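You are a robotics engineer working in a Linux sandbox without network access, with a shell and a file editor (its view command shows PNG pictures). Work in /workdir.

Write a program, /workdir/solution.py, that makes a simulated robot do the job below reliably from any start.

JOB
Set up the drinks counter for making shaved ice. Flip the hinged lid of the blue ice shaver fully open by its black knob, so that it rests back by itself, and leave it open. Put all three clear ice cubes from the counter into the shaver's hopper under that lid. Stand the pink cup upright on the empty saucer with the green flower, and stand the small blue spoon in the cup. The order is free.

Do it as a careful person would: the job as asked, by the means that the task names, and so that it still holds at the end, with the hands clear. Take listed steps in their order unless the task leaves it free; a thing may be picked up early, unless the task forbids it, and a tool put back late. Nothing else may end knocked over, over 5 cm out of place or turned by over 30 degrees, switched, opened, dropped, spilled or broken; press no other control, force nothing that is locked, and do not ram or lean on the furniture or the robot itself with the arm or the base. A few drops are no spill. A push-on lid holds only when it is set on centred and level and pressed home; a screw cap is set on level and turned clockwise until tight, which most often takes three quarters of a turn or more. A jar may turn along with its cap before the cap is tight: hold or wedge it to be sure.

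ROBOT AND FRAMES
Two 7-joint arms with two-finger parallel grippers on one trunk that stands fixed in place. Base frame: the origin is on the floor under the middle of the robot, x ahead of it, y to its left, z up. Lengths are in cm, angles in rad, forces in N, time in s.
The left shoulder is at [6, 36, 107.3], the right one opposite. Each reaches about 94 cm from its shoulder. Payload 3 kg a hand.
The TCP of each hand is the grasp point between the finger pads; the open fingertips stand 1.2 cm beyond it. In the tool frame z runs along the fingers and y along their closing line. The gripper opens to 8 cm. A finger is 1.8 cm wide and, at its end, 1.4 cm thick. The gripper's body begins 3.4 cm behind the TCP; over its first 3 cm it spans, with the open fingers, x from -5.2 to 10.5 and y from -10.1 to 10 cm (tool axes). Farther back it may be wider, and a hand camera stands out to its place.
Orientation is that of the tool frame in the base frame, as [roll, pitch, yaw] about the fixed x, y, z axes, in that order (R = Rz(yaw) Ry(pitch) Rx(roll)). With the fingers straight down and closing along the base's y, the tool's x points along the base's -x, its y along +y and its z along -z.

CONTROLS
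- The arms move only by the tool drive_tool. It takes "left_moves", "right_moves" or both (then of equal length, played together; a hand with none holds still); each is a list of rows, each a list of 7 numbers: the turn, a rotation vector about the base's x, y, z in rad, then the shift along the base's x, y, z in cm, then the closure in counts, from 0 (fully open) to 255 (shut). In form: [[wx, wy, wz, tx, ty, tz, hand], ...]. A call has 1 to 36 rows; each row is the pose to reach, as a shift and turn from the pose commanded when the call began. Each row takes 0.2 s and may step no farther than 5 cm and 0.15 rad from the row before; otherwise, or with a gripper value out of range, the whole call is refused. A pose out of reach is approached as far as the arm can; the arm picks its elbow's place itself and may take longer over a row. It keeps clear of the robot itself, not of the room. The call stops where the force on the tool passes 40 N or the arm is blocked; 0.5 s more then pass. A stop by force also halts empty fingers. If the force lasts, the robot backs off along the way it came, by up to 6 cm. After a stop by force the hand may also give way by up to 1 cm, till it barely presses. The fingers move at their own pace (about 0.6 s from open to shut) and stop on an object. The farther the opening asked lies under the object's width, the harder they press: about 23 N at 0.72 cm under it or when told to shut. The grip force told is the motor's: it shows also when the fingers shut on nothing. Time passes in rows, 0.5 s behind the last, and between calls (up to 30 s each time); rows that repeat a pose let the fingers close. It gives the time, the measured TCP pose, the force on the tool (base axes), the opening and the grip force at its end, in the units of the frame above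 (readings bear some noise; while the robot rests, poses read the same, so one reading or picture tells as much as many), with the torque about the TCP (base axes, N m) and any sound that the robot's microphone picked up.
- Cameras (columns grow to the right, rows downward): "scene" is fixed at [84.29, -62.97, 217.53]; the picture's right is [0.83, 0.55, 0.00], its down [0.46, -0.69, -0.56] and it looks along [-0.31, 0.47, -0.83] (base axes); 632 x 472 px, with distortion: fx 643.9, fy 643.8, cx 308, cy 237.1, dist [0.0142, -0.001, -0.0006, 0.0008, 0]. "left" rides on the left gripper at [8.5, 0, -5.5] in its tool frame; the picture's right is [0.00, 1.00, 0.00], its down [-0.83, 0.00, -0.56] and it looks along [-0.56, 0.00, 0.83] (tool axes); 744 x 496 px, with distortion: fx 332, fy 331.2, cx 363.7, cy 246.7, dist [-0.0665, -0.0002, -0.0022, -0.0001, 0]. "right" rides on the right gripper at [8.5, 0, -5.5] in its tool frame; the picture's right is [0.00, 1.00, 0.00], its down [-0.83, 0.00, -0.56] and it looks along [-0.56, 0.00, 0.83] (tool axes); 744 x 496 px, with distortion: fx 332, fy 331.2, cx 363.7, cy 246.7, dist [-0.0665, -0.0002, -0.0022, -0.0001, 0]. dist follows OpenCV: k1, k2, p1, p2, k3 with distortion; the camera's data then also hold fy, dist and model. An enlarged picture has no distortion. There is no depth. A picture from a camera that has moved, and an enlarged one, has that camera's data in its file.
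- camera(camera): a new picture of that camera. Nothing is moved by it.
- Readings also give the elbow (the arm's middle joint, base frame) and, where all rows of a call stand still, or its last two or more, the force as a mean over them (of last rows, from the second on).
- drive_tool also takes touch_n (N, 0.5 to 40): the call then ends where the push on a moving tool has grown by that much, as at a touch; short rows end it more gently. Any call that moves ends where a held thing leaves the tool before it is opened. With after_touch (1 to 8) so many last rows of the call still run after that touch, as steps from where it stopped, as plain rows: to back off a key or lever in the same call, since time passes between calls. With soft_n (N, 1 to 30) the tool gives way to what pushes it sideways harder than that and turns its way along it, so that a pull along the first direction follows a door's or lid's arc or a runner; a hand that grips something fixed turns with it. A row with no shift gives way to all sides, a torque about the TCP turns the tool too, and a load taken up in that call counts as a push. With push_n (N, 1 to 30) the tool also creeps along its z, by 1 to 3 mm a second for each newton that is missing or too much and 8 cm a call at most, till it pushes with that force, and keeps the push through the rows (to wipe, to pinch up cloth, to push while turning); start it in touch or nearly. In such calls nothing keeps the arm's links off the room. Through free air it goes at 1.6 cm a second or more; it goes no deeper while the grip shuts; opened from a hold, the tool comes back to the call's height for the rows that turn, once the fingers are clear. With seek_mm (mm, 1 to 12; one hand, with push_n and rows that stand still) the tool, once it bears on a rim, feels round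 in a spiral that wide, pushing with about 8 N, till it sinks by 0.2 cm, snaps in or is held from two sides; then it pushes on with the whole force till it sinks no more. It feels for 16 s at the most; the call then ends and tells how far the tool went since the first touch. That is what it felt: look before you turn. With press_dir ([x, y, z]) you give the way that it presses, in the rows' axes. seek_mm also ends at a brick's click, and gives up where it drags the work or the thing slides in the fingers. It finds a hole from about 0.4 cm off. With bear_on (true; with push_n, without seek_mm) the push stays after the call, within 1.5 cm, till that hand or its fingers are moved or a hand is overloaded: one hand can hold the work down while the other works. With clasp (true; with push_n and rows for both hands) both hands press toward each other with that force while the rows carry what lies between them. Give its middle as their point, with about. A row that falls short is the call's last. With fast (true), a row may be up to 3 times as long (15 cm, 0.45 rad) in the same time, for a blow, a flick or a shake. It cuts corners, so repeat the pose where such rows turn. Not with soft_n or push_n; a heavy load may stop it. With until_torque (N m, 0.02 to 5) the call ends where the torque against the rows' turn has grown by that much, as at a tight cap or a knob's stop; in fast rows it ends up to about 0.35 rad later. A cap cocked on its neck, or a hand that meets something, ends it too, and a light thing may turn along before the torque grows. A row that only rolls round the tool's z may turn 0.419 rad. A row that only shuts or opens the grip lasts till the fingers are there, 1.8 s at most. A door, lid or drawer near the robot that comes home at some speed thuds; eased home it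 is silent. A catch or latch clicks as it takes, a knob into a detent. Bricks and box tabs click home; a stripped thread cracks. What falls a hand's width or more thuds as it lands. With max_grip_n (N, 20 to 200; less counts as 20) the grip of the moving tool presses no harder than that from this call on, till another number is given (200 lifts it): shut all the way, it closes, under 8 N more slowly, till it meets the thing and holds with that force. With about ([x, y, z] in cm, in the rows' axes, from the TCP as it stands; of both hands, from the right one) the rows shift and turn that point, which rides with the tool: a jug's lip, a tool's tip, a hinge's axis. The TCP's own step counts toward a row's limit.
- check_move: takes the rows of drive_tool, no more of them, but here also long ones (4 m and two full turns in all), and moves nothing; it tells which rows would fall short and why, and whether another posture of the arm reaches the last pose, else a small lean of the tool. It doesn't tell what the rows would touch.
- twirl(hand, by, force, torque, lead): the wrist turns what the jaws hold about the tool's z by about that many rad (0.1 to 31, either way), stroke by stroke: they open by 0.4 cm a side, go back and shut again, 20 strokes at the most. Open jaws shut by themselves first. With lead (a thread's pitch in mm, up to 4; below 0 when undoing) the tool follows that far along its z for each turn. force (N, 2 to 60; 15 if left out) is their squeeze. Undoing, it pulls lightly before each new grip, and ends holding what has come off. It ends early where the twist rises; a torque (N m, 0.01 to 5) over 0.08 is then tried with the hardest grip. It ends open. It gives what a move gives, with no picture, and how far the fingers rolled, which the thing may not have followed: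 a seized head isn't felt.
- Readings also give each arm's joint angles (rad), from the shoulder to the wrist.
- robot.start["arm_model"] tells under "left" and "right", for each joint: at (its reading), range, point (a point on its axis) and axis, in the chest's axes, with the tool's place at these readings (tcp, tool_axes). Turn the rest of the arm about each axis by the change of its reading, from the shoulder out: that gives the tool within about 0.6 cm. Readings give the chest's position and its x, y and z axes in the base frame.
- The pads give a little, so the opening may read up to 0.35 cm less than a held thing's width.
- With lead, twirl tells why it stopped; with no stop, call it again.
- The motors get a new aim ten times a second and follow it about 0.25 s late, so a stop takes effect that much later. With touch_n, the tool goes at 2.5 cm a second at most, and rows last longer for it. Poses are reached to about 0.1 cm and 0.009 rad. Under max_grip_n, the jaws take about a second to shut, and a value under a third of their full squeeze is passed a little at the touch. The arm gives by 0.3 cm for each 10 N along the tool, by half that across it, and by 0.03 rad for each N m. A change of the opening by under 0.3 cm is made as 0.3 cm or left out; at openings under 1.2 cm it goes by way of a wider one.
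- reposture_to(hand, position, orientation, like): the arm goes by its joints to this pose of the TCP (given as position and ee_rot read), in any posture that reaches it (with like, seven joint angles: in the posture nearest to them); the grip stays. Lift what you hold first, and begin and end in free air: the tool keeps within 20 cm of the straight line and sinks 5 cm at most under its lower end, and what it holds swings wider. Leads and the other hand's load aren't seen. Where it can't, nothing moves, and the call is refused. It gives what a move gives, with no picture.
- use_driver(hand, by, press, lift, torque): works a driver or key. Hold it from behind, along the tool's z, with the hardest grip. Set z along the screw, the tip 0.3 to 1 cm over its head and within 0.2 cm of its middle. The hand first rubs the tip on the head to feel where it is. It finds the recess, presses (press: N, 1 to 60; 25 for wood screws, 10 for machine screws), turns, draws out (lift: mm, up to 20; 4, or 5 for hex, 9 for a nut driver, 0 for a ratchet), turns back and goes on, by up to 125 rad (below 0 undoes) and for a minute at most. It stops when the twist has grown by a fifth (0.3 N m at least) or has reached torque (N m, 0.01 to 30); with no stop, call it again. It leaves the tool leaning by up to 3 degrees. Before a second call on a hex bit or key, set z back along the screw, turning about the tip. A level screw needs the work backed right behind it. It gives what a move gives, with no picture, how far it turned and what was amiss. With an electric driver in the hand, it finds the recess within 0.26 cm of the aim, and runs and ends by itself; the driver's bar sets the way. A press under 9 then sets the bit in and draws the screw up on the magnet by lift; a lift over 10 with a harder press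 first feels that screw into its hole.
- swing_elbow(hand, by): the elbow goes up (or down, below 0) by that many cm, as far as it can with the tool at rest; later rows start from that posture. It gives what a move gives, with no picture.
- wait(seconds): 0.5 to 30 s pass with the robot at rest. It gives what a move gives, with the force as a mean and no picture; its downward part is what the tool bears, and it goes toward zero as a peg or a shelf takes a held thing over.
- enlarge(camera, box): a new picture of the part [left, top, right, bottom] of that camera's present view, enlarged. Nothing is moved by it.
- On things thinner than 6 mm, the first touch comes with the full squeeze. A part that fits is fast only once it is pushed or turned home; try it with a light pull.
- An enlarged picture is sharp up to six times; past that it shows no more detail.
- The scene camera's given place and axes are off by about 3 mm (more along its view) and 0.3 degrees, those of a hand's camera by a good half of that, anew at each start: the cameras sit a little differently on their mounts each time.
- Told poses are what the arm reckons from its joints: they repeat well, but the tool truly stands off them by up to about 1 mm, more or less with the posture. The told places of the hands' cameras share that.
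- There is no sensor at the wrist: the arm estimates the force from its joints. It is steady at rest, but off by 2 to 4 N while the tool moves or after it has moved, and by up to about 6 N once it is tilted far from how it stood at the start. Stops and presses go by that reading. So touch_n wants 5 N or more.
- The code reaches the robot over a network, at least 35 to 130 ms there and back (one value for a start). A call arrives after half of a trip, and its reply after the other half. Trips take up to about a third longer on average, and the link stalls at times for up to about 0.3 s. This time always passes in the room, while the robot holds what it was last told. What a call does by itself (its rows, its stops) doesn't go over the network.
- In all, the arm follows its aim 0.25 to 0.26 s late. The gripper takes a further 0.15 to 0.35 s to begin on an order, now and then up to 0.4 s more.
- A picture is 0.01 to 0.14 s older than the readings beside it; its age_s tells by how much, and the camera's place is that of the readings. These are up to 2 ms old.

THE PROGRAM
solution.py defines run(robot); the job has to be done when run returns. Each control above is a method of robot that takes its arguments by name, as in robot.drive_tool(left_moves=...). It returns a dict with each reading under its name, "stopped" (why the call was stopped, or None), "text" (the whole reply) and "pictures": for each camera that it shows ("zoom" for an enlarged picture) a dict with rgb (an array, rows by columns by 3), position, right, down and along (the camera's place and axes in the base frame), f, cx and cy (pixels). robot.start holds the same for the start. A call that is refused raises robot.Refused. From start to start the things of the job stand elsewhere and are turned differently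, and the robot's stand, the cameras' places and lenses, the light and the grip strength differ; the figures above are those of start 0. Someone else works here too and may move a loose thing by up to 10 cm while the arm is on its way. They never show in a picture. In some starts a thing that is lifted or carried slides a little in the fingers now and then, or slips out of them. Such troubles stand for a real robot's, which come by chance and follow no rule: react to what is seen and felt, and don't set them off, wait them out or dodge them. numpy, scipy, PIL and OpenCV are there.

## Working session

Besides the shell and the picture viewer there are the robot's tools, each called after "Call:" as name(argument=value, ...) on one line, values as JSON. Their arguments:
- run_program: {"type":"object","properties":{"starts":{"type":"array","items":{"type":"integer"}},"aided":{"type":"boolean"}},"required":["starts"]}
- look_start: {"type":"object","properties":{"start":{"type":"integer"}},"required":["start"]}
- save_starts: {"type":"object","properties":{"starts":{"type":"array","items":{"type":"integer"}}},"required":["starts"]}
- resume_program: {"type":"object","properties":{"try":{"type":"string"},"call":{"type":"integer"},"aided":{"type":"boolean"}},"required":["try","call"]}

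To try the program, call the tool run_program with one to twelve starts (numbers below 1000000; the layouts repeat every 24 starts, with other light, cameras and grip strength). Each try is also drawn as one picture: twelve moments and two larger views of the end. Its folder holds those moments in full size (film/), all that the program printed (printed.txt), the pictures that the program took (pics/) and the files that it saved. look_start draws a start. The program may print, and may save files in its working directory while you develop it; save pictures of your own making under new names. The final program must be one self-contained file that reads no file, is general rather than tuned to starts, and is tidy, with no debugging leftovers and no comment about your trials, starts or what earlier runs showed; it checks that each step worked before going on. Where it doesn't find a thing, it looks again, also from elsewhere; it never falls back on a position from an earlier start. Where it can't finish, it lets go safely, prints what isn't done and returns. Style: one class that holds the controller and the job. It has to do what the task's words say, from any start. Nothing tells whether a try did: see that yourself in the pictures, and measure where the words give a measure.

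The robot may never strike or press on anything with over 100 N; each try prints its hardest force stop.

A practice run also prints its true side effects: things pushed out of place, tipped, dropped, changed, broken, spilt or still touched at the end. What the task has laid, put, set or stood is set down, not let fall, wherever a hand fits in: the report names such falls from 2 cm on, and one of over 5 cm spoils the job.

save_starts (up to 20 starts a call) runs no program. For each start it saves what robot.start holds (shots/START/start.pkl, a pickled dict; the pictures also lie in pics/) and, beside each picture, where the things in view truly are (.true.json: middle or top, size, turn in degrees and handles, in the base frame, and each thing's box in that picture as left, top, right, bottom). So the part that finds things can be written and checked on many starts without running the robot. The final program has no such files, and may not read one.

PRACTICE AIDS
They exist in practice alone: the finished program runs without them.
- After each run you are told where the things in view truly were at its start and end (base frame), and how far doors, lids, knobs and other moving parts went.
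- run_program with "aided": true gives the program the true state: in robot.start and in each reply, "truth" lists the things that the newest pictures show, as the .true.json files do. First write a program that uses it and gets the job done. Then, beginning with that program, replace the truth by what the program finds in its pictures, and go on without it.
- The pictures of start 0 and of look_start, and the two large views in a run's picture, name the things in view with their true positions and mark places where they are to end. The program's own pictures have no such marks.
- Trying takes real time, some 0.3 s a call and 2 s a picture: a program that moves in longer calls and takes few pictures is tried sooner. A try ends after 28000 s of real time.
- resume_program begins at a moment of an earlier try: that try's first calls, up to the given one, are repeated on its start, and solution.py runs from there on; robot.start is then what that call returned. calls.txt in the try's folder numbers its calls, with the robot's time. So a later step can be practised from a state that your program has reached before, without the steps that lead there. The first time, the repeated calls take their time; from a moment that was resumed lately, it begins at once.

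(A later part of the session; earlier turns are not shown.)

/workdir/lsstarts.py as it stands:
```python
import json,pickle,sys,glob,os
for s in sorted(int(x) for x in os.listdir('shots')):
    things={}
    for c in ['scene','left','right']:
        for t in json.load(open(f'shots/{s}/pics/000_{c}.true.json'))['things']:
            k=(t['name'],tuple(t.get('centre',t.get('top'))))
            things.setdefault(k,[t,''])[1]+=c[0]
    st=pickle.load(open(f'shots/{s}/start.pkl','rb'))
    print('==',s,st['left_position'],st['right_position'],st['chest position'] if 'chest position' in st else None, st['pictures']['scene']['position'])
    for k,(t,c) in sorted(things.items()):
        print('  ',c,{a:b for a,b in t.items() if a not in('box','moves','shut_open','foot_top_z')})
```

```bash
cd /workdir; python3 lsstarts.py | tail -n +150 | grep -v -e "'top'" -e crank | cut -c1-170; cat > mont.py <<'E'
import sys,cv2,numpy as np
def mont(files,out,cols,scale=1.0,labels=None):
    ims=[cv2.imread(f) if isinstance(f,str) else f for f in files]
    h=max(i.shape[0] for i in ims); w=max(i.shape[1] for i in ims)
    rows=(len(ims)+cols-1)//cols
    M=np.zeros((rows*h,cols*w,3),np.uint8)
    for k,i in enumerate(ims):
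        i=i.copy()
        l=labels[k] if labels else (files[k][-32:] if isinstance(files[k],str) else str(k))
        cv2.putText(i,l,(4,18),0,0.55,(0,255,255),2)
        M[k//cols*h:k//cols*h+i.shape[0],k%cols*w:k%cols*w+i.shape[1]]=i
    if scale!=1: M=cv2.resize(M,None,fx=scale,fy=scale,interpolation=cv2.INTER_AREA)
    cv2.imwrite(out,M)
if __name__=='__main__':
    mont(sys.argv[4:],sys.argv[1],int(sys.argv[2]),float(sys.argv[3]))
E
mkdir -p v; python3 mont.py v/a.png 3 0.85 $(for i in 1 2 3 4 5 6 7 8 9; do echo shots/$i/pics/000_left.png; done);  python3 mont.py v/b.png 3 0.85 $(for i in 1 2 3 4 5 6 7 8 9; do echo shots/$i/pics/000_scene.png; done)
```

```text
   slr {'name': 'ice shaver', 'centre': [55.0, -3.0, 103.0], 'size': [18.0, 20.0, 26.0], 'yaw': -90.0, 'tilt': 0}
   slr {'name': 'ice shaver lid', 'centre': [54.8, -3.0, 116.5], 'handles': [[52.0, -3.0, 118.6]], 'axis': [0.0, 1.0, 0.0], 'pivot': [60.7, -3.0, 116.4], 'now': -0.0}
   slr {'name': 'sundae cup', 'centre': [37.0, -15.0, 93.3], 'size': [10.0, 9.5, 6.6], 'yaw': 90.0, 'tilt': 0}
   slr {'name': 'talavera saucer', 'centre': [35.4, 32.1, 91.0], 'size': [17.0, 17.0, 2.0], 'yaw': 97.0, 'tilt': 0}
== 14 [37.97, 15.63, 143.33] [38.89, -13.13, 141.48] [-0.0, 0.01, 107.3] [-14.3  102.58 189.27]
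   slr {'name': 'enamel spoon', 'centre': [39.1, 11.3, 90.2], 'size': [14.1, 2.8, 0.4], 'yaw': -173.0, 'tilt': 0}
   slr {'name': 'ice cube', 'centre': [35.4, 19.8, 91.3], 'size': [2.8, 2.8, 2.6], 'yaw': -49.0, 'tilt': 0}
   slr {'name': 'ice cube', 'centre': [54.8, 20.5, 91.3], 'size': [2.8, 2.8, 2.6], 'yaw': -96.0, 'tilt': 0}
   slr {'name': 'ice cube', 'centre': [64.6, 9.7, 91.3], 'size': [2.8, 2.8, 2.6], 'yaw': -141.0, 'tilt': 0}
   slr {'name': 'ice shaver lid', 'centre': [54.8, -3.0, 116.5], 'handles': [[52.0, -3.0, 118.6]], 'axis': [0.0, 1.0, 0.0], 'pivot': [60.7, -3.0, 116.4], 'now': -0.0}
   slr {'name': 'sundae cup', 'centre': [51.6, -18.9, 93.3], 'size': [10.0, 9.5, 6.6], 'yaw': 172.0, 'tilt': 0}
   slr {'name': 'talavera saucer', 'centre': [43.5, 35.0, 91.0], 'size': [17.0, 17.0, 2.0], 'yaw': 112.0, 'tilt': 0}
== 15 [47.62, 9.4, 135.8] [35.04, -21.5, 145.73] [-0.0, 0.01, 107.29] [ 46.39 -80.26 175.32]
   slr {'name': 'enamel spoon', 'centre': [39.1, -33.1, 90.2], 'size': [14.1, 2.8, 0.4], 'yaw': 68.0, 'tilt': 0}
   slr {'name': 'ice cube', 'centre': [26.0, 11.3, 91.3], 'size': [2.8, 2.8, 2.6], 'yaw': 88.0, 'tilt': 0}
   slr {'name': 'ice cube', 'centre': [26.4, 2.1, 91.3], 'size': [2.8, 2.8, 2.6], 'yaw': 126.0, 'tilt': 0}
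   slr {'name': 'ice cube', 'centre': [53.8, 4.4, 91.3], 'size': [2.8, 2.8, 2.6], 'yaw': -140.0, 'tilt': 0}
   slr {'name': 'ice shaver lid', 'centre': [63.3, -18.0, 116.5], 'handles': [[60.5, -18.0, 118.6]], 'axis': [0.0, 1.0, 0.0], 'pivot': [69.2, -18.0, 116.4], 'now': -0.0}
   slr {'name': 'rotary grater', 'centre': [66.0, 20.0, 102.7], 'size': [14.0, 17.0, 25.5], 'yaw': -90.0, 'tilt': 0}
   slr {'name': 'street window left first slat', 'centre': [87.3, 16.9, 144.6], 'axis': [0.0, -1.0, 0.0], 'pivot': [87.3, 47.0, 144.6], 'now': 0.0}
   slr {'name': 'sundae cup', 'centre': [36.9, -9.2, 93.3], 'size': [10.0, 9.5, 6.6], 'yaw': 172.0, 'tilt': 0}
   slr {'name': 'talavera saucer', 'centre': [41.5, 18.1, 91.0], 'size': [17.0, 17.0, 2.0], 'yaw': 169.0, 'tilt': 0}
== 16 [29.03, 16.91, 147.23] [30.64, -13.84, 146.51] [-0.01, -0.0, 107.28] [ 10.49 109.45 192.1 ]
   slr {'name': 'enamel spoon', 'centre': [33.0, -4.9, 90.2], 'size': [14.1, 2.8, 0.4], 'yaw': 0.0, 'tilt': 0}
   slr {'name': 'ice cube', 'centre': [51.4, 17.1, 91.3], 'size': [2.8, 2.8, 2.6], 'yaw': 11.0, 'tilt': 0}
   slr {'name': 'ice cube', 'centre': [55.0, -3.8, 91.3], 'size': [2.8, 2.8, 2.6], 'yaw': -95.0, 'tilt': 0}
   slr {'name': 'ice cube', 'centre': [71.0, 17.8, 91.3], 'size': [2.8, 2.8, 2.6], 'yaw': 42.0, 'tilt': 0}
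   slr {'name': 'ice shaver lid', 'centre': [68.0, -3.0, 116.5], 'handles': [[65.2, -3.0, 118.6]], 'axis': [0.0, 1.0, 0.0], 'pivot': [73.9, -3.0, 116.4], 'now': -0.0}
   slr {'name': 'sundae cup', 'centre': [47.4, -13.7, 93.3], 'size': [10.0, 9.5, 6.6], 'yaw': -92.0, 'tilt': 0}
   slr {'name': 'talavera saucer', 'centre': [40.1, 33.1, 91.0], 'size': [17.0, 17.0, 2.0], 'yaw': 69.0, 'tilt': 0}
== 17 [36.61, 18.56, 145.77] [45.23, -17.43, 138.95] [0.01, -0.01, 107.29] [ 66.25 -75.75 214.84]
   slr {'name': 'enamel spoon', 'centre': [45.7, 2.6, 90.2], 'size': [14.1, 2.8, 0.4], 'yaw': 151.0, 'tilt': 0}
   slr {'name': 'ice cube', 'centre': [44.7, 10.1, 91.3], 'size': [2.8, 2.8, 2.6], 'yaw': -85.0, 'tilt': 0}
   slr {'name': 'ice cube', 'centre': [46.3, 15.6, 91.3], 'size': [2.8, 2.8, 2.6], 'yaw': -172.0, 'tilt': 0}
   slr {'name': 'ice cube', 'centre': [82.3, 9.6, 91.3], 'size': [2.8, 2.8, 2.6], 'yaw': 131.0, 'tilt': 0}
   slr {'name': 'ice shaver', 'centre': [65.0, -8.0, 103.0], 'size': [18.0, 20.0, 26.0], 'yaw': -90.0, 'tilt': 0}
   slr {'name': 'ice shaver lid', 'centre': [64.8, -8.0, 116.5], 'handles': [[62.0, -8.0, 118.6]], 'axis': [0.0, 1.0, 0.0], 'pivot': [70.7, -8.0, 116.4], 'now': -0.0}
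   slr {'name': 'sundae cup', 'centre': [45.9, -22.2, 93.3], 'size': [10.0, 9.5, 6.6], 'yaw': 46.0, 'tilt': 0}
   slr {'name': 'talavera saucer', 'centre': [53.5, 30.0, 91.0], 'size': [17.0, 17.0, 2.0], 'yaw': 112.0, 'tilt': 0}
== 18 [46.05, 15.26, 138.7] [30.03, -15.17, 146.91] [0.0, -0.01, 107.29] [ 15.81 -69.6  166.34]
   slr {'name': 'enamel spoon', 'centre': [43.7, -19.7, 90.2], 'size': [14.1, 2.8, 0.4], 'yaw': -91.0, 'tilt': 0}
   slr {'name': 'ice cube', 'centre': [31.2, -2.9, 91.3], 'size': [2.8, 2.8, 2.6], 'yaw': -8.0, 'tilt': 0}
   slr {'name': 'ice cube', 'centre': [58.3, 10.6, 91.3], 'size': [2.8, 2.8, 2.6], 'yaw': 143.0, 'tilt': 0}
   slr {'name': 'ice cube', 'centre': [71.9, 11.9, 91.3], 'size': [2.8, 2.8, 2.6], 'yaw': -166.0, 'tilt': 0}
   slr {'name': 'ice shaver lid', 'centre': [69.2, -8.0, 116.5], 'handles': [[66.4, -8.0, 118.6]], 'axis': [0.0, 1.0, 0.0], 'pivot': [75.1, -8.0, 116.4], 'now': -0.0}
   slr {'name': 'sundae cup', 'centre': [51.8, -24.7, 93.3], 'size': [10.0, 9.5, 6.6], 'yaw': 81.0, 'tilt': 0}
   slr {'name': 'talavera saucer', 'centre': [43.3, 18.9, 91.0], 'size': [17.0, 17.0, 2.0], 'yaw': 146.0, 'tilt': 0}
== 19 [39.78, 10.15, 138.56] [30.11, -14.84, 147.74] [0.0, -0.0, 107.31] [ 35.56 -53.29 191.28]
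   slr {'name': 'enamel spoon', 'centre': [39.7, -5.6, 90.2], 'size': [14.1, 2.8, 0.4], 'yaw': 70.0, 'tilt': 0}
   slr {'name': 'ice cube', 'centre': [42.0, 8.1, 91.3], 'size': [2.8, 2.8, 2.6], 'yaw': 19.0, 'tilt': 0}
   slr {'name': 'ice cube', 'centre': [47.4, -7.8, 91.3], 'size': [2.8, 2.8, 2.6], 'yaw': 4.0, 'tilt': 0}
   slr {'name': 'ice cube', 'centre': [56.6, 1.6, 91.3], 'size': [2.8, 2.8, 2.6], 'yaw': -90.0, 'tilt': 0}
   slr {'name': 'ice shaver lid', 'centre': [64.8, -13.0, 116.5], 'handles': [[62.0, -13.0, 118.6]], 'axis': [0.0, 1.0, 0.0], 'pivot': [70.7, -13.0, 116.4], 'now': -0.0}
   slr {'name': 'sundae cup', 'centre': [42.2, -25.9, 93.3], 'size': [10.0, 9.5, 6.6], 'yaw': 51.0, 'tilt': 0}
   slr {'name': 'talavera saucer', 'centre': [43.8, 25.5, 91.0], 'size': [17.0, 17.0, 2.0], 'yaw': 85.0, 'tilt': 0}
== 20 [32.81, 7.13, 145.6] [39.69, -27.89, 144.08] [0.0, -0.01, 107.29] [ 53.52  73.6  169.31]
   slr {'name': 'enamel spoon', 'centre': [35.3, -14.9, 90.2], 'size': [14.1, 2.8, 0.4], 'yaw': 17.0, 'tilt': 0}
   slr {'name': 'ice cube', 'centre': [29.0, -6.7, 91.3], 'size': [2.8, 2.8, 2.6], 'yaw': 168.0, 'tilt': 0}
   slr {'name': 'ice cube', 'centre': [38.9, -7.9, 91.3], 'size': [2.8, 2.8, 2.6], 'yaw': -47.0, 'tilt': 0}
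   slr {'name': 'ice cube', 'centre': [48.9, -0.9, 91.3], 'size': [2.8, 2.8, 2.6], 'yaw': -78.0, 'tilt': 0}
   slr {'name': 'ice shaver lid', 'centre': [54.8, -13.0, 116.5], 'handles': [[52.0, -13.0, 118.6]], 'axis': [0.0, 1.0, 0.0], 'pivot': [60.7, -13.0, 116.4], 'now': -0.0}
   slr {'name': 'sundae cup', 'centre': [40.3, -30.1, 93.3], 'size': [10.0, 9.5, 6.6], 'yaw': 127.0, 'tilt': 0}
   slr {'name': 'talavera saucer', 'centre': [43.5, 25.0, 91.0], 'size': [17.0, 17.0, 2.0], 'yaw': 113.0, 'tilt': 0}
== 21 [39.53, 11.14, 140.12] [29.68, -15.83, 146.54] [0.01, -0.02, 107.29] [ 48.25 -78.61 163.02]
   slr {'name': 'enamel spoon', 'centre': [57.3, -11.8, 90.2], 'size': [14.1, 2.8, 0.4], 'yaw': -89.0, 'tilt': 0}
   slr {'name': 'ice cube', 'centre': [53.5, 3.2, 91.3], 'size': [2.8, 2.8, 2.6], 'yaw': 131.0, 'tilt': 0}
   slr {'name': 'ice cube', 'centre': [70.5, -0.3, 91.3], 'size': [2.8, 2.8, 2.6], 'yaw': 57.0, 'tilt': 0}
   slr {'name': 'ice cube', 'centre': [70.5, 11.9, 91.3], 'size': [2.8, 2.8, 2.6], 'yaw': -113.0, 'tilt': 0}
   slr {'name': 'ice shaver lid', 'centre': [78.6, -13.0, 116.5], 'handles': [[75.8, -13.0, 118.6]], 'axis': [0.0, 1.0, 0.0], 'pivot': [84.5, -13.0, 116.4], 'now': -0.0}
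   slr {'name': 'sundae cup', 'centre': [54.7, -27.5, 93.3], 'size': [10.0, 9.5, 6.6], 'yaw': -2.0, 'tilt': 0}
   slr {'name': 'talavera saucer', 'centre': [55.6, 19.7, 91.0], 'size': [17.0, 17.0, 2.0], 'yaw': 71.0, 'tilt': 0}
== 22 [44.81, 18.54, 140.1] [44.19, -20.12, 138.54] [0.0, -0.0, 107.29] [ 26.41 -71.41 164.3 ]
   slr {'name': 'enamel spoon', 'centre': [63.5, -15.9, 90.2], 'size': [14.1, 2.8, 0.4], 'yaw': -75.0, 'tilt': 0}
   slr {'name': 'ice cube', 'centre': [52.2, 11.4, 91.3], 'size': [2.8, 2.8, 2.6], 'yaw': 117.0, 'tilt': 0}
   slr {'name': 'ice cube', 'centre': [52.6, 3.3, 91.3], 'size': [2.8, 2.8, 2.6], 'yaw': -116.0, 'tilt': 0}
   slr {'name': 'ice cube', 'centre': [81.0, 13.9, 91.3], 'size': [2.8, 2.8, 2.6], 'yaw': 116.0, 'tilt': 0}
   slr {'name': 'ice shaver lid', 'centre': [77.8, -13.0, 116.5], 'handles': [[75.0, -13.0, 118.6]], 'axis': [0.0, 1.0, 0.0], 'pivot': [83.7, -13.0, 116.4], 'now': -0.0}
   slr {'name': 'sundae cup', 'centre': [45.6, -15.7, 93.3], 'size': [10.0, 9.5, 6.6], 'yaw': -101.0, 'tilt': 0}
   slr {'name': 'talavera saucer', 'centre': [66.4, 25.0, 91.0], 'size': [17.0, 17.0, 2.0], 'yaw': 112.0, 'tilt': 0}
== 23 [46.03, 15.34, 139.44] [45.73, -16.18, 139.97] [0.0, 0.01, 107.3] [ 54.58 -69.26 167.13]
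   slr {'name': 'enamel spoon', 'centre': [48.6, -4.3, 90.2], 'size': [14.1, 2.8, 0.4], 'yaw': -156.0, 'tilt': 0}
   slr {'name': 'ice cube', 'centre': [30.8, 7.3, 91.3], 'size': [2.8, 2.8, 2.6], 'yaw': 48.0, 'tilt': 0}
   slr {'name': 'ice cube', 'centre': [37.3, 5.5, 91.3], 'size': [2.8, 2.8, 2.6], 'yaw': -23.0, 'tilt': 0}
   slr {'name': 'ice cube', 'centre': [43.5, 5.8, 91.3], 'size': [2.8, 2.8, 2.6], 'yaw': -61.0, 'tilt': 0}
   slr {'name': 'ice shaver lid', 'centre': [68.7, -3.0, 116.5], 'handles': [[65.9, -3.0, 118.6]], 'axis': [0.0, 1.0, 0.0], 'pivot': [74.6, -3.0, 116.4], 'now': -0.0}
   slr {'name': 'sundae cup', 'centre': [48.3, -19.6, 93.3], 'size': [10.0, 9.5, 6.6], 'yaw': -157.0, 'tilt': 0}
   slr {'name': 'talavera saucer', 'centre': [47.2, 31.1, 91.0], 'size': [17.0, 17.0, 2.0], 'yaw': 168.0, 'tilt': 0}
```

View /workdir/v/a.png

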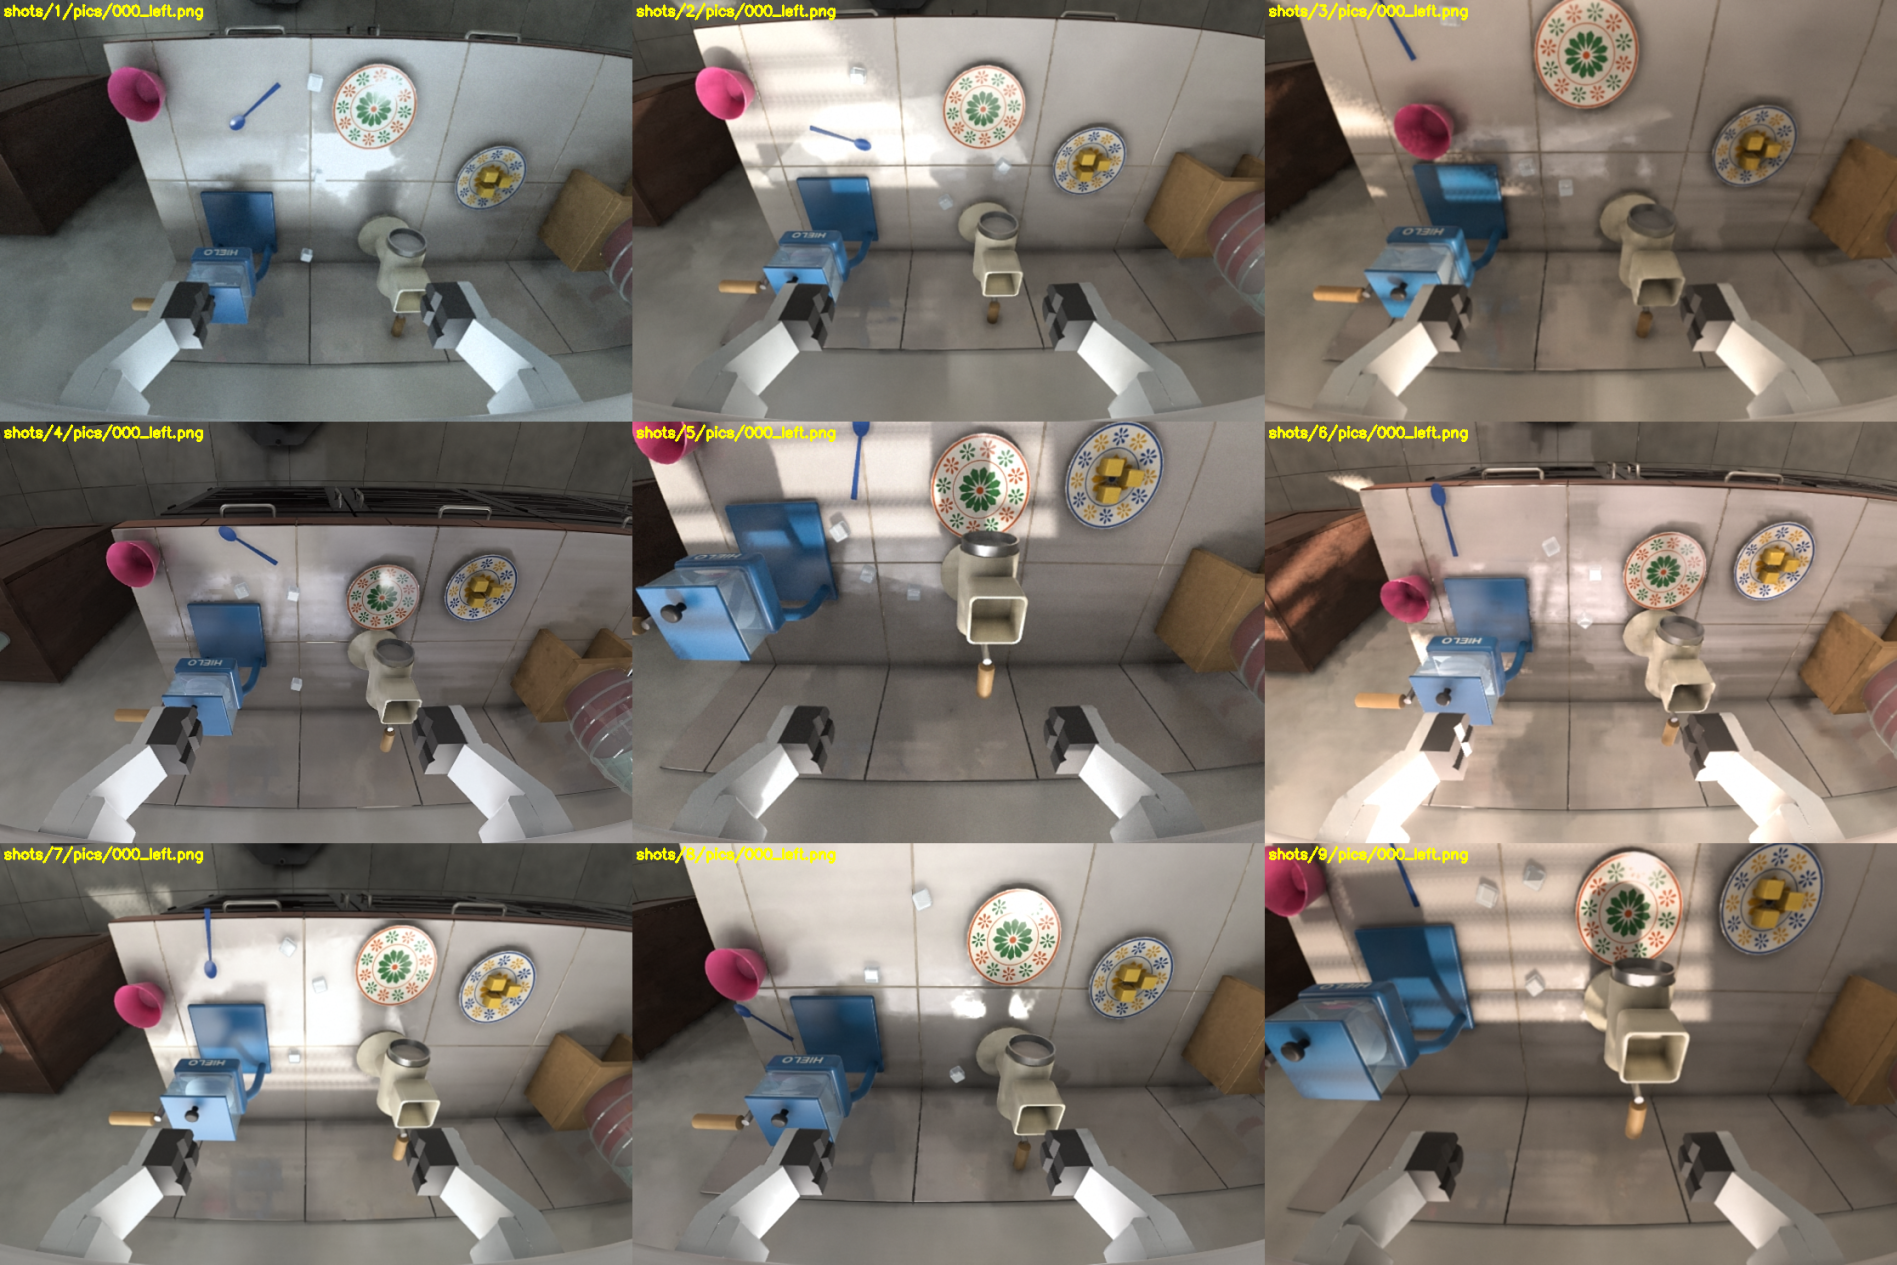

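View /workdir/v/b.png

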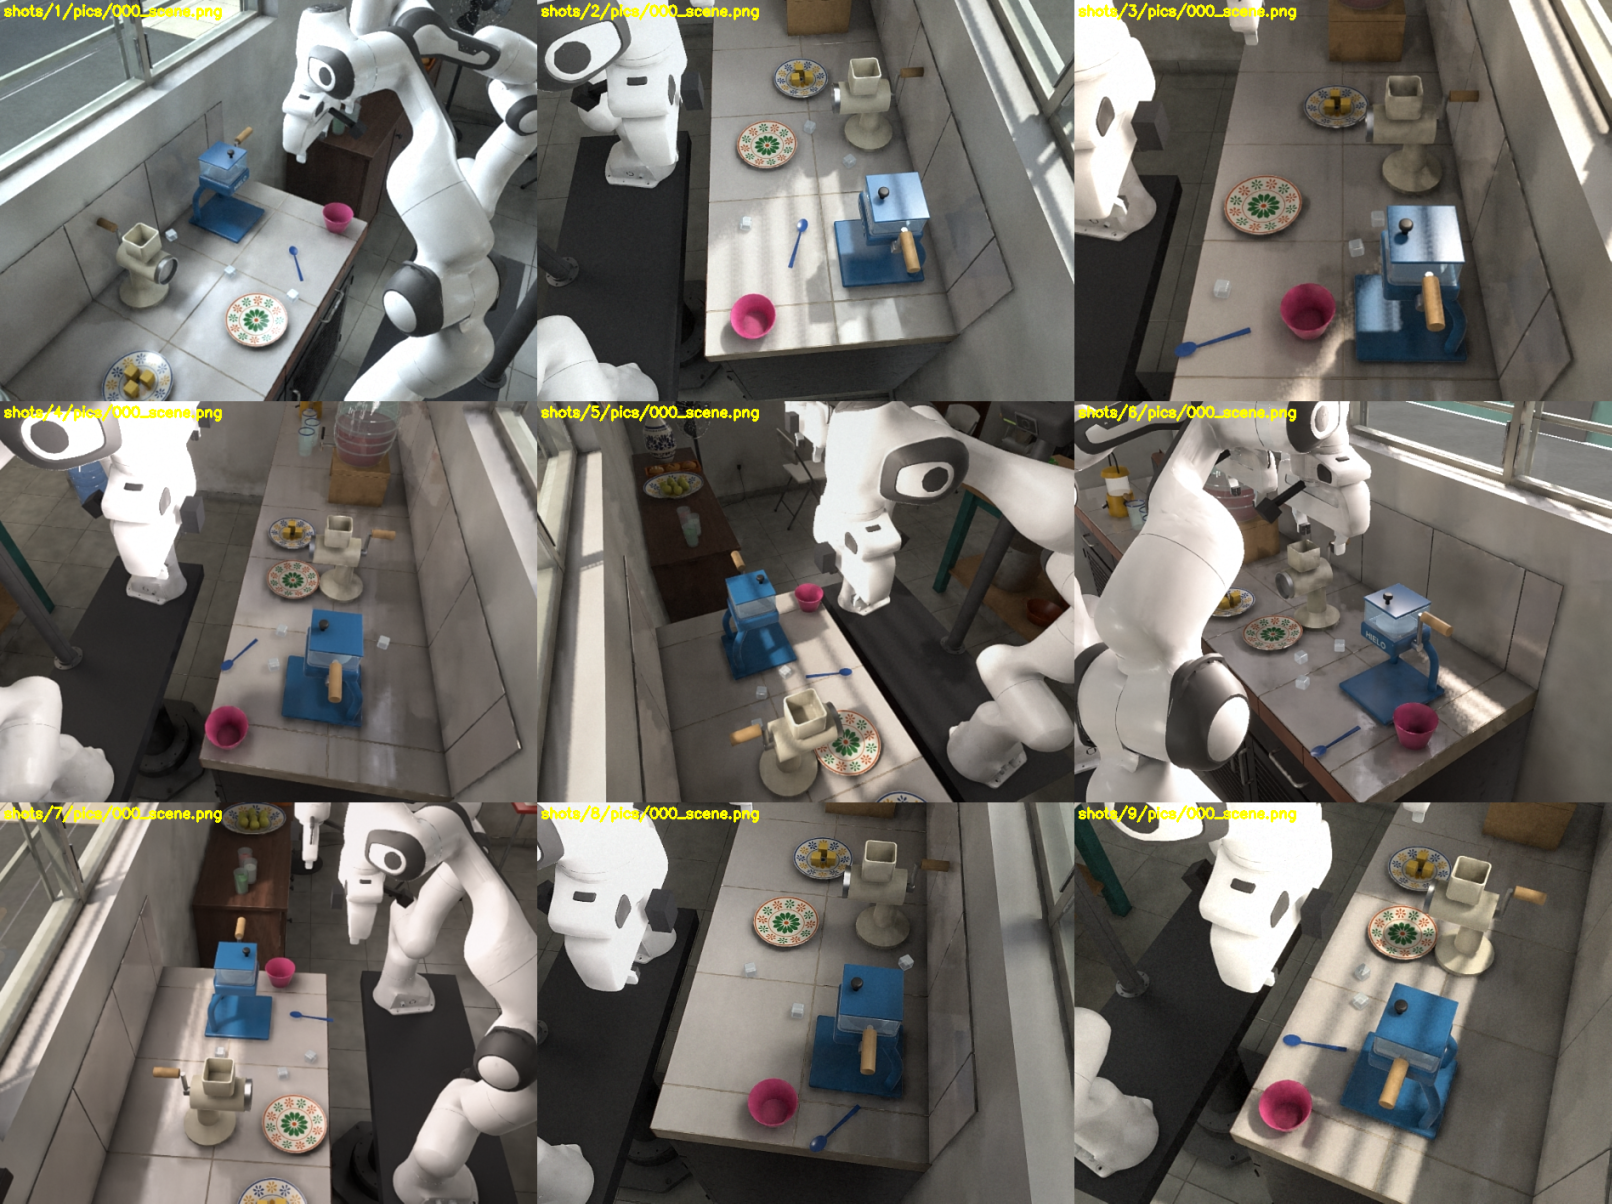

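```bash
cd /workdir; cat > solution.py <<'E'
import numpy as np, time, pickle, os
from scipy.spatial.transform import Rotation as Rot

def unit(v):
    v=np.asarray(v,float); return v/np.linalg.norm(v)
def frame(z,xhint):
    z=unit(z); x=unit(np.asarray(xhint,float)-np.dot(xhint,z)*z); return np.c_[x,np.cross(z,x),z]
CAM=np.array([8.5,0,-5.5]); CAMR=np.array([[0,1,0],[-0.8265,0,-0.563],[-0.563,0,0.8265]]).T
def lookat(c,t,up):
    a=unit(np.array(t,float)-c); d=-unit(np.array(up,float)-np.dot(up,a)*a); r=np.cross(d,a)
    R=np.c_[r,d,a]@CAMR.T
    return np.array(c)-R@CAM,R
class J:
    def __init__(s,robot):
        s.r=robot; s.st=robot.start; s.g={'left':0,'right':0}; s.log=[]
    def pose(s,h):
        return np.array(s.st[h+'_position']),Rot.from_euler('xyz',s.st[h+'_ee_rot']).as_matrix()
    def go(s,h,p,R,**k):
        for _ in range(3):
            p0,R0=s.pose(h); w=Rot.from_matrix(R@R0.T).as_rotvec(); d=np.array(p)-p0
            n=int(max(1,np.ceil(np.linalg.norm(w)/0.13),np.ceil(np.linalg.norm(d)/4)))
            rows=[[*(w*i/n),*(d*i/n),s.g[h]] for i in range(1,n+1)][:36]
            rows=[[float(x) for x in r] for r in rows]
            t=time.time(); s.st=s.r.drive_tool(**{h+'_moves':rows},**k)
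            print('go',h,np.round(p,1),n,'rows',round(time.time()-t,1),'s',s.st['stopped'],list(s.st['pictures']),s.st[h+'_position'],s.st[h+'_joint angles'])
            if n<=36: break
    def pic(s,c,box=None):
        t=time.time()
        r=s.r.camera(camera=c) if box is None else s.r.enlarge(camera=c,box=box)
        print('pic',c,box,round(time.time()-t,1),list(r),{k:v['rgb'].shape for k,v in r['pictures'].items()})
        return r
def run(robot):
    print(os.getcwd(),os.listdir('.'),os.path.exists('/workdir/shots'))
    j=J(robot)
    D=frame([0,0,-1],[-1,0,0])
    j.go('right',[50,-8,135],D)
    print(j.st['text'])
    r=j.pic('right'); print(r['text'])
    r=j.pic('right',[250,170,490,330]); print(r['text']); print({a:b for a,b in r['pictures']['zoom'].items() if a!='rgb'})
    r=robot.check_move(right_moves=[[0,0,0,60,0,0,0]]); print(r)
    r=robot.check_move(right_moves=[[0,0,0,6,0,0,0]]); print(r)
    # shaver from the front, and the right side
    j.go('right',*lookat(np.array([30,-8,122.]),[60,-8,106],[0,0,1])); j.pic('right'); j.pic('right',[192,124,552,364])
    j.go('right',[40,-35,135],D)
    j.go('right',*lookat(np.array([55,-50,122.]),[60,-8,106],[0,0,1])); j.pic('right'); j.pic('right',[192,124,552,364])
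    j.go('right',[40,-35,135],D)
    # left hand seen by the right camera
    j.go('left',[45,10,125],D)
    j.go('right',*lookat(np.array([45,-35,135.]),[45,10,135],[0,0,1])); j.pic('right'); j.pic('right',[192,94,552,394])
    j.go('left',[45,10,125],frame([0,0,-1],[0,1,0])); j.pic('right'); j.pic('right',[192,94,552,394])
    j.go('left',[45,10,125],D)
    j.go('right',[40,-35,135],D)
    j.go('left',*lookat(np.array([32,15,128.]),[62,30,102],[0,0,1])); j.pic('left'); j.pic('left',[192,124,552,364])
    j.go('left',[42,12,110],D); j.pic('left')
    j.go('left',[35.1,10.2,100],D); j.pic('left')
    j.go('left',[56.7,11,102],frame([0,0,-1],[-1,0,0]))if False else None
    j.go('left',[42,12,130],D)
E
```

```text
(no output)
```

Call:
run_program(starts=[0], aided=true)

```text
start 0: the program ran to its end; ended at 55 s after 30 calls; force stops 0; side effects: none; picture: runs/003_start0/film.png
truly, at the start (base frame, cm): ice shaver lid middle [59.8, -8.0, 116.5], turned to -0.0 degrees (shut 0.0, open 110.0); ice cube middle [56.7, 13.6, 91.3], turned 16.0 degrees; ice cube middle [35.1, 10.2, 91.3], turned 40.0 degrees; ice cube middle [34.2, 15.9, 91.3], turned 2.0 degrees; sundae cup middle [54.6, -24.4, 93.3], turned -172.0 degrees; talavera saucer middle [48.5, 30.0, 91.0], turned 112.0 degrees; enamel spoon middle [37.3, -8.2, 90.2], turned 38.0 degrees; sundae cup top [54.6, -24.4, 90.4], turned -172.0 degrees; ice shaver crank middle [60.0, -18.5, 114.4], turned to 0.0 degrees (shut 0.0, open 360.0)
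truly, at the end (base frame, cm): ice shaver lid middle [59.8, -8.0, 116.5], turned to -0.0 degrees (shut 0.0, open 110.0); ice cube middle [56.7, 13.6, 91.3], turned 16.0 degrees; ice cube middle [35.1, 10.2, 91.3], turned 40.0 degrees; ice cube middle [34.2, 15.9, 91.3], turned 2.0 degrees; sundae cup middle [54.6, -24.4, 93.3], turned -172.0 degrees; talavera saucer middle [48.5, 30.0, 91.0], turned 112.0 degrees; enamel spoon middle [37.3, -8.2, 90.2], turned 38.0 degrees; sundae cup top [54.6, -24.4, 90.4], turned -172.0 degrees; ice shaver crank middle [60.0, -18.5, 114.4], turned to 0.0 degrees (shut 0.0, open 360.0); rotary grater crank middle [70.9, 30.0, 110.9], turned to 0.0 degrees (shut 0.0, open 360.0); rotary grater middle [62.5, 30.0, 102.7], turned -90.0 degrees; ice shaver middle [60.0, -8.0, 103.0], turned -90.0 degrees
truly, parts that move: ice shaver lid turns from 0 (shut) to 110 (open) degrees: -0 at the start, -0 to -0 on the way, -0 at the end; ice shaver crank turns from 0 (shut) to 360 (open) degrees: 0 at the start, 0 to 0 on the way, 0 at the end; fourth drinks drawer slides from 0 (shut) to 340 (open) mm: 0 at the start, 0 to 0 on the way, 0 at the end; rotary grater crank turns from 0 (shut) to 360 (open) degrees: 0 at the start, 0 to 0 on the way, 0 at the end
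88, 0.11, 1.829, -0.103]
go right [ 55.9 -42.7 115. ] 18 rows 7.9 s None [] [55.88, -42.81, 115.07] [-0.511, 0.237, -0.086, 2.082, 1.429, 2.089, 0.845]
pic right None 2.0 ['stopped', 'text', 'taken', 'truth', 'pictures'] {'right': (496, 744, 3)}
pic right [192, 124, 552, 364] 1.4 ['stopped', 'text', '2.00 times; it has an f, cx and cy of its own', 'truth', 'pictures'] {'zoom': (500, 744, 3)}
go right [ 40 -35 135] 18 rows 7.4 s None [] [40.09, -34.97, 134.9] [-0.284, -0.583, 0.192, 1.892, 0.103, 1.824, -0.105]
go left [ 45  10 125] 5 rows 3.7 s None [] [44.9, 9.98, 125.04] [0.391, -0.286, 0.168, 1.915, 0.047, 1.51, 0.548]
go right [ 45.  -25.7 131.1] 20 rows 7.6 s None [] [45.06, -25.62, 131.07] [-0.288, -0.347, 0.007, 2.578, 1.937, 2.122, 1.108]
pic right None 2.9 ['stopped', 'text', 'taken', 'truth', 'pictures'] {'right': (496, 744, 3)}
pic right [192, 94, 552, 394] 1.9 ['stopped', 'text', '1.60 times; it has an f, cx and cy of its own', 'truth', 'pictures'] {'zoom': (500, 744, 3)}
go left [ 45  10 125] 13 rows 5.6 s None [] [45.04, 9.99, 124.93] [0.557, -0.278, 0.024, 1.915, 0.009, 1.504, -0.993]
pic right None 1.5 ['stopped', 'text', 'taken', 'truth', 'pictures'] {'right': (496, 744, 3)}
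pic right [192, 94, 552, 394] 1.5 ['stopped', 'text', '1.60 times; it has an f, cx and cy of its own', 'truth', 'pictures'] {'zoom': (500, 744, 3)}
go left [ 45  10 125] 13 rows 5.7 s None [] [44.98, 10.05, 125.08] [0.365, -0.288, 0.188, 1.916, 0.051, 1.504, 0.55]
go right [ 40 -35 135] 19 rows 8.5 s None [] [40.01, -35.05, 135.0] [-0.288, -0.578, 0.19, 1.885, 0.11, 1.834, -0.106]
go left [ 36.4  17.2 119.2] 22 rows 8.7 s None [] [36.37, 17.24, 119.17] [0.803, -0.766, 0.298, 2.819, -1.384, 1.367, -1.077]
pic left None 2.4 ['stopped', 'text', 'taken', 'truth', 'pictures'] {'left': (496, 744, 3)}
pic left [192, 124, 552, 364] 1.3 ['stopped', 'text', '2.00 times; it has an f, cx and cy of its own', 'truth', 'pictures'] {'zoom': (500, 744, 3)}
go left [ 42  12 110] 22 rows 9.1 s None [] [42.05, 12.04, 110.01] [0.452, -0.374, 0.122, 2.386, 0.051, 1.127, 0.545]
pic left None 2.4 ['stopped', 'text', 'taken', 'truth', 'pictures'] {'left': (496, 744, 3)}
go left [ 35.1  10.2 100. ] 4 rows 2.7 s None [] [35.08, 10.22, 99.99] [0.513, -0.398, 0.218, 2.674, 0.108, 0.859, 0.639]
pic left None 2.0 ['stopped', 'text', 'taken', 'truth', 'pictures'] {'left': (496, 744, 3)}
go left [ 42  12 130] 8 rows 4.2 s None [] [42.0, 12.0, 130.04] [0.426, -0.358, 0.126, 1.854, 0.042, 1.644, 0.552]
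```

```bash
cd /workdir; ls; ls -R tries* 2>/dev/null | head -80
```

```text
lsstarts.py
mont.py
pics
runs
shots
solution.py
start0
v
```

```bash
cd /workdir; ls runs/003_start0 runs/003_start0/pics; head -c 4500 runs/003_start0/printed.txt; head -5 runs/003_start0/calls.txt | cut -c1-300
```

```text
runs/003_start0:
calls.txt
film
film.png
pics
printed.txt
solution.py

runs/003_start0/pics:
000_left.json
000_left.png
000_right.json
000_right.png
000_scene.json
000_scene.png
002_right.json
002_right.png
003_zoom.json
003_zoom.png
008_right.json
008_right.png
009_zoom.json
009_zoom.png
013_right.json
013_right.png
014_zoom.json
014_zoom.png
020_right.json
020_right.png
021_zoom.json
021_zoom.png
023_right.json
023_right.png
024_zoom.json
024_zoom.png
030_left.json
030_left.png
031_zoom.json
031_zoom.png
034_left.json
034_left.png
036_left.json
036_left.png
/workdir/runs/003_start0 ['.link', 'solution.py', 'printed.txt', 'pics'] True
go right [ 50  -8 135] 6 rows 4.2 s None [] [49.94, -8.12, 135.04] [0.227, -0.021, 0.332, 1.363, 0.007, 1.796, 0.56]
t: 2.5
left_position: [38.88, 13.16, 143.12]
left_ee_rot: [-3.141, 0.0, -3.142]
left_contact_force: [-1.2, -0.7, -0.2]
left_moment: [0.14, -0.18, -0.09]
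left_grip_width: 8.01
left_grip_force: 0.1
left_joint angles: [0.401, -0.258, 0.152, 1.382, 0.044, 2.012, 0.567]
left_elbow: [5.42, 34.89, 139.91]
right_position: [49.94, -8.12, 135.04]
right_ee_rot: [3.14, 0.0, 3.141]
right_contact_force: [-0.8, 0.3, 0.3]
right_moment: [0.03, 0.06, -0.07]
right_grip_width: 8.01
right_grip_force: 0.0
right_joint angles: [0.227, -0.021, 0.332, 1.363, 0.007, 1.796, 0.56]
right_elbow: [12.42, -31.79, 139.09]
right joints allow a turn about the tool's z of: [1.396, -4.189]
chest position: [0.01, 0.02, 107.31]
chest axes: [[1.0, 0.0, 0.0], [0.0, 1.0, -0.0001], [0.0, 0.0001, 1.0]]
pic right None 1.7 ['stopped', 'text', 'taken', 'truth', 'pictures'] {'right': (496, 744, 3)}
taken
pic right [250, 170, 490, 330] 1.2 ['stopped', 'text', '3.06 times; it has an f, cx and cy of its own', 'truth', 'pictures'] {'zoom': (500, 744, 3)}
3.06 times; it has an f, cx and cy of its own
{'position': array([ 41.38,  -8.15, 140.52]), 'right': array([2.0e-04, 1.0e+00, 1.4e-03]), 'down': array([ 0.8262, -0.0009,  0.5634]), 'along': array([ 0.5634,  0.001 , -0.8262]), 'f': 1014.4, 'cx': 352.0, 'cy': 238.9, 'age_s': 0.029}
{'stopped': None, 'text': 'right hand would fall short: row 1 (row 1: the arm is stretched; short by 48.4 cm and 0.0 rad; no clear posture reaches the last pose from here)', 'right hand would fall short': 'row 1 (row 1: the arm is stretched; short by 48.4 cm and 0.0 rad; no clear posture reaches the last pose from here)', 'truth': [{'name': 'ice shaver lid', 'centre': [59.8, -8.0, 116.5], 'handles': [[57.0, -8.0, 118.6]], 'moves': 'turns', 'axis': [0.0, 1.0, 0.0], 'pivot': [65.7, -8.0, 116.4], 'now': -0.0, 'shut_open': [0.0, 110.0]}, {'name': 'ice cube', 'centre': [56.7, 13.6, 91.3], 'size': [2.8, 2.8, 2.6], 'yaw': 16.0, 'tilt': 0, 'foot_top_z': [90.0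, 92.6]}, {'name': 'ice cube', 'centre': [35.1, 10.2, 91.3], 'size': [2.8, 2.8, 2.6], 'yaw': 40.0, 'tilt': 0, 'foot_top_z': [90.0, 92.6]}, {'name': 'ice cube', 'centre': [34.2, 15.9, 91.3], 'size': [2.8, 2.8, 2.6], 'yaw': 2.0, 'tilt': 0, 'foot_top_z': [90.0, 92.6]}, {'name': 'sundae cup', 'centre': [54.6, -24.4, 93.3], 'size': [10.0, 9.5, 6.6], 'yaw': -172.0, 'tilt': 0, 'foot_top_z': [90.0, 96.6]}, {'name': 'talavera saucer', 'centre': [48.5, 30.0, 91.0], 'size': [17.0, 17.0, 2.0], 'yaw': 112.0, 'tilt': 0, 'foot_top_z': [90.0, 92.0]}, {'name': 'enamel spoon', 'centre': [37.3, -8.2, 90.2], 'size': [14.1, 2.8, 0.4], 'yaw': 38.0, 'tilt': 0, 'foot_top_z': [90.0, 90.4]}, {'name': 'sundae cup', 'top': [54.6, -24.4, 90.4], 'size': [4.6, 4.6], 'yaw': -172.0}, {'name': 'ice shaver crank', 'centre': [60.0, -18.5, 114.4], 'handles': [[60.0, -20.2, 116.5]], 'moves': 'turns', 'axis': [0.0, 1.0, 0.0], 'pivot': [60.0, -14.2, 108.0], 'now': 0.0, 'shut_open': [0.0, 360.0]}, {'name': 'ice shaver', 'centre': [60.0, -8.0, 103.0], 'size': [18.0, 20.0, 26.0], 'yaw': -90.0, 'tilt': 0, 'foot_top_z': [90.0, 116.0]}], 'pictures': {}}
{'stopped': None, 'text': 'every row is in reach', 'every row is in reach': '', 'truth': [{'name': 'ice shaver lid', 'centre': [59.8, -8.0, 116.5], 'handles': [[57.0, -8.0, 118.6]], 'moves': 'turns', 'axis': [0.0, 1.0, 0.0], 'pivot': [65.7, -8.0, 116.4], 'now': -0.0, 'shut_open': [0.0, 110.0]}, {'name': 'ice cube', 'centre': [56.7, 13.6, 91.3], 'size': [2.8, 2.8, 2.6], 'yaw': 16.0, 'tilt': 0, 'foot_top_z': [90.0, 92.6]}, {'name': 'ice cube', 'centre': [35.1, 10.2, 91.3], 'size': [2.8, 2.8, 2.6], 'yaw': 40.0, 'tilt': 0, 'foot_top_z': [90.0, 92.6]}, {'name': 'ice cube', 'centre': [34.2, 15.9, 91.3], 'size': [2.8, 2.8, 2.6], 'yaw': 2.0, 'tilt': 0, 'foot_top_z': [90.0, 92.6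]}, {'name': 'sundae cup', 'centre': [54.6, -24.4, 93.3], 'size': [10.0, 9.5, 6.6], 'yaw': -172.0, 'tilt': 0, 'foot_top_z': [90.0, 96.6]}, {'name': 'talavera saucer', 'centre': [48.5, 30.0, 91.0], 'size': [17.0, 17.0, 2.0], 'yaw': 112.0, 'tilt': 0, 'foot_top_z': [90.0, 92.0]}, {'name': 'enamel spoon', 'centre': [37.3, -8.2, 90.2], 'size': [14.1, 2.8, 0.4], 'yaw': 38.0, 'tilt': 0, 'foot_top_z': [90.0, 90.4]}, {'name': 'sundae cup', 'top': [54.6, -24.4, 90.4], 'size': [4.6, 4.6], 'yaw': -172.0}, {'name': 'ice shaver crank', 'centre': [60.01 2.5 s drive_tool
2 2.6 s camera
3 2.7 s enlarge
4 2.8 s check_move
5 2.8 s check_move
```

```bash
cd /workdir; P=runs/003_start0/pics; python3 mont.py v/a.png 2 1 $P/003_zoom.png $P/009_zoom.png $P/014_zoom.png $P/031_zoom.png;  python3 mont.py v/b.png 2 1 $P/021_zoom.png $P/024_zoom.png $P/034_left.png $P/036_left.png
```

```text
(no output)
```

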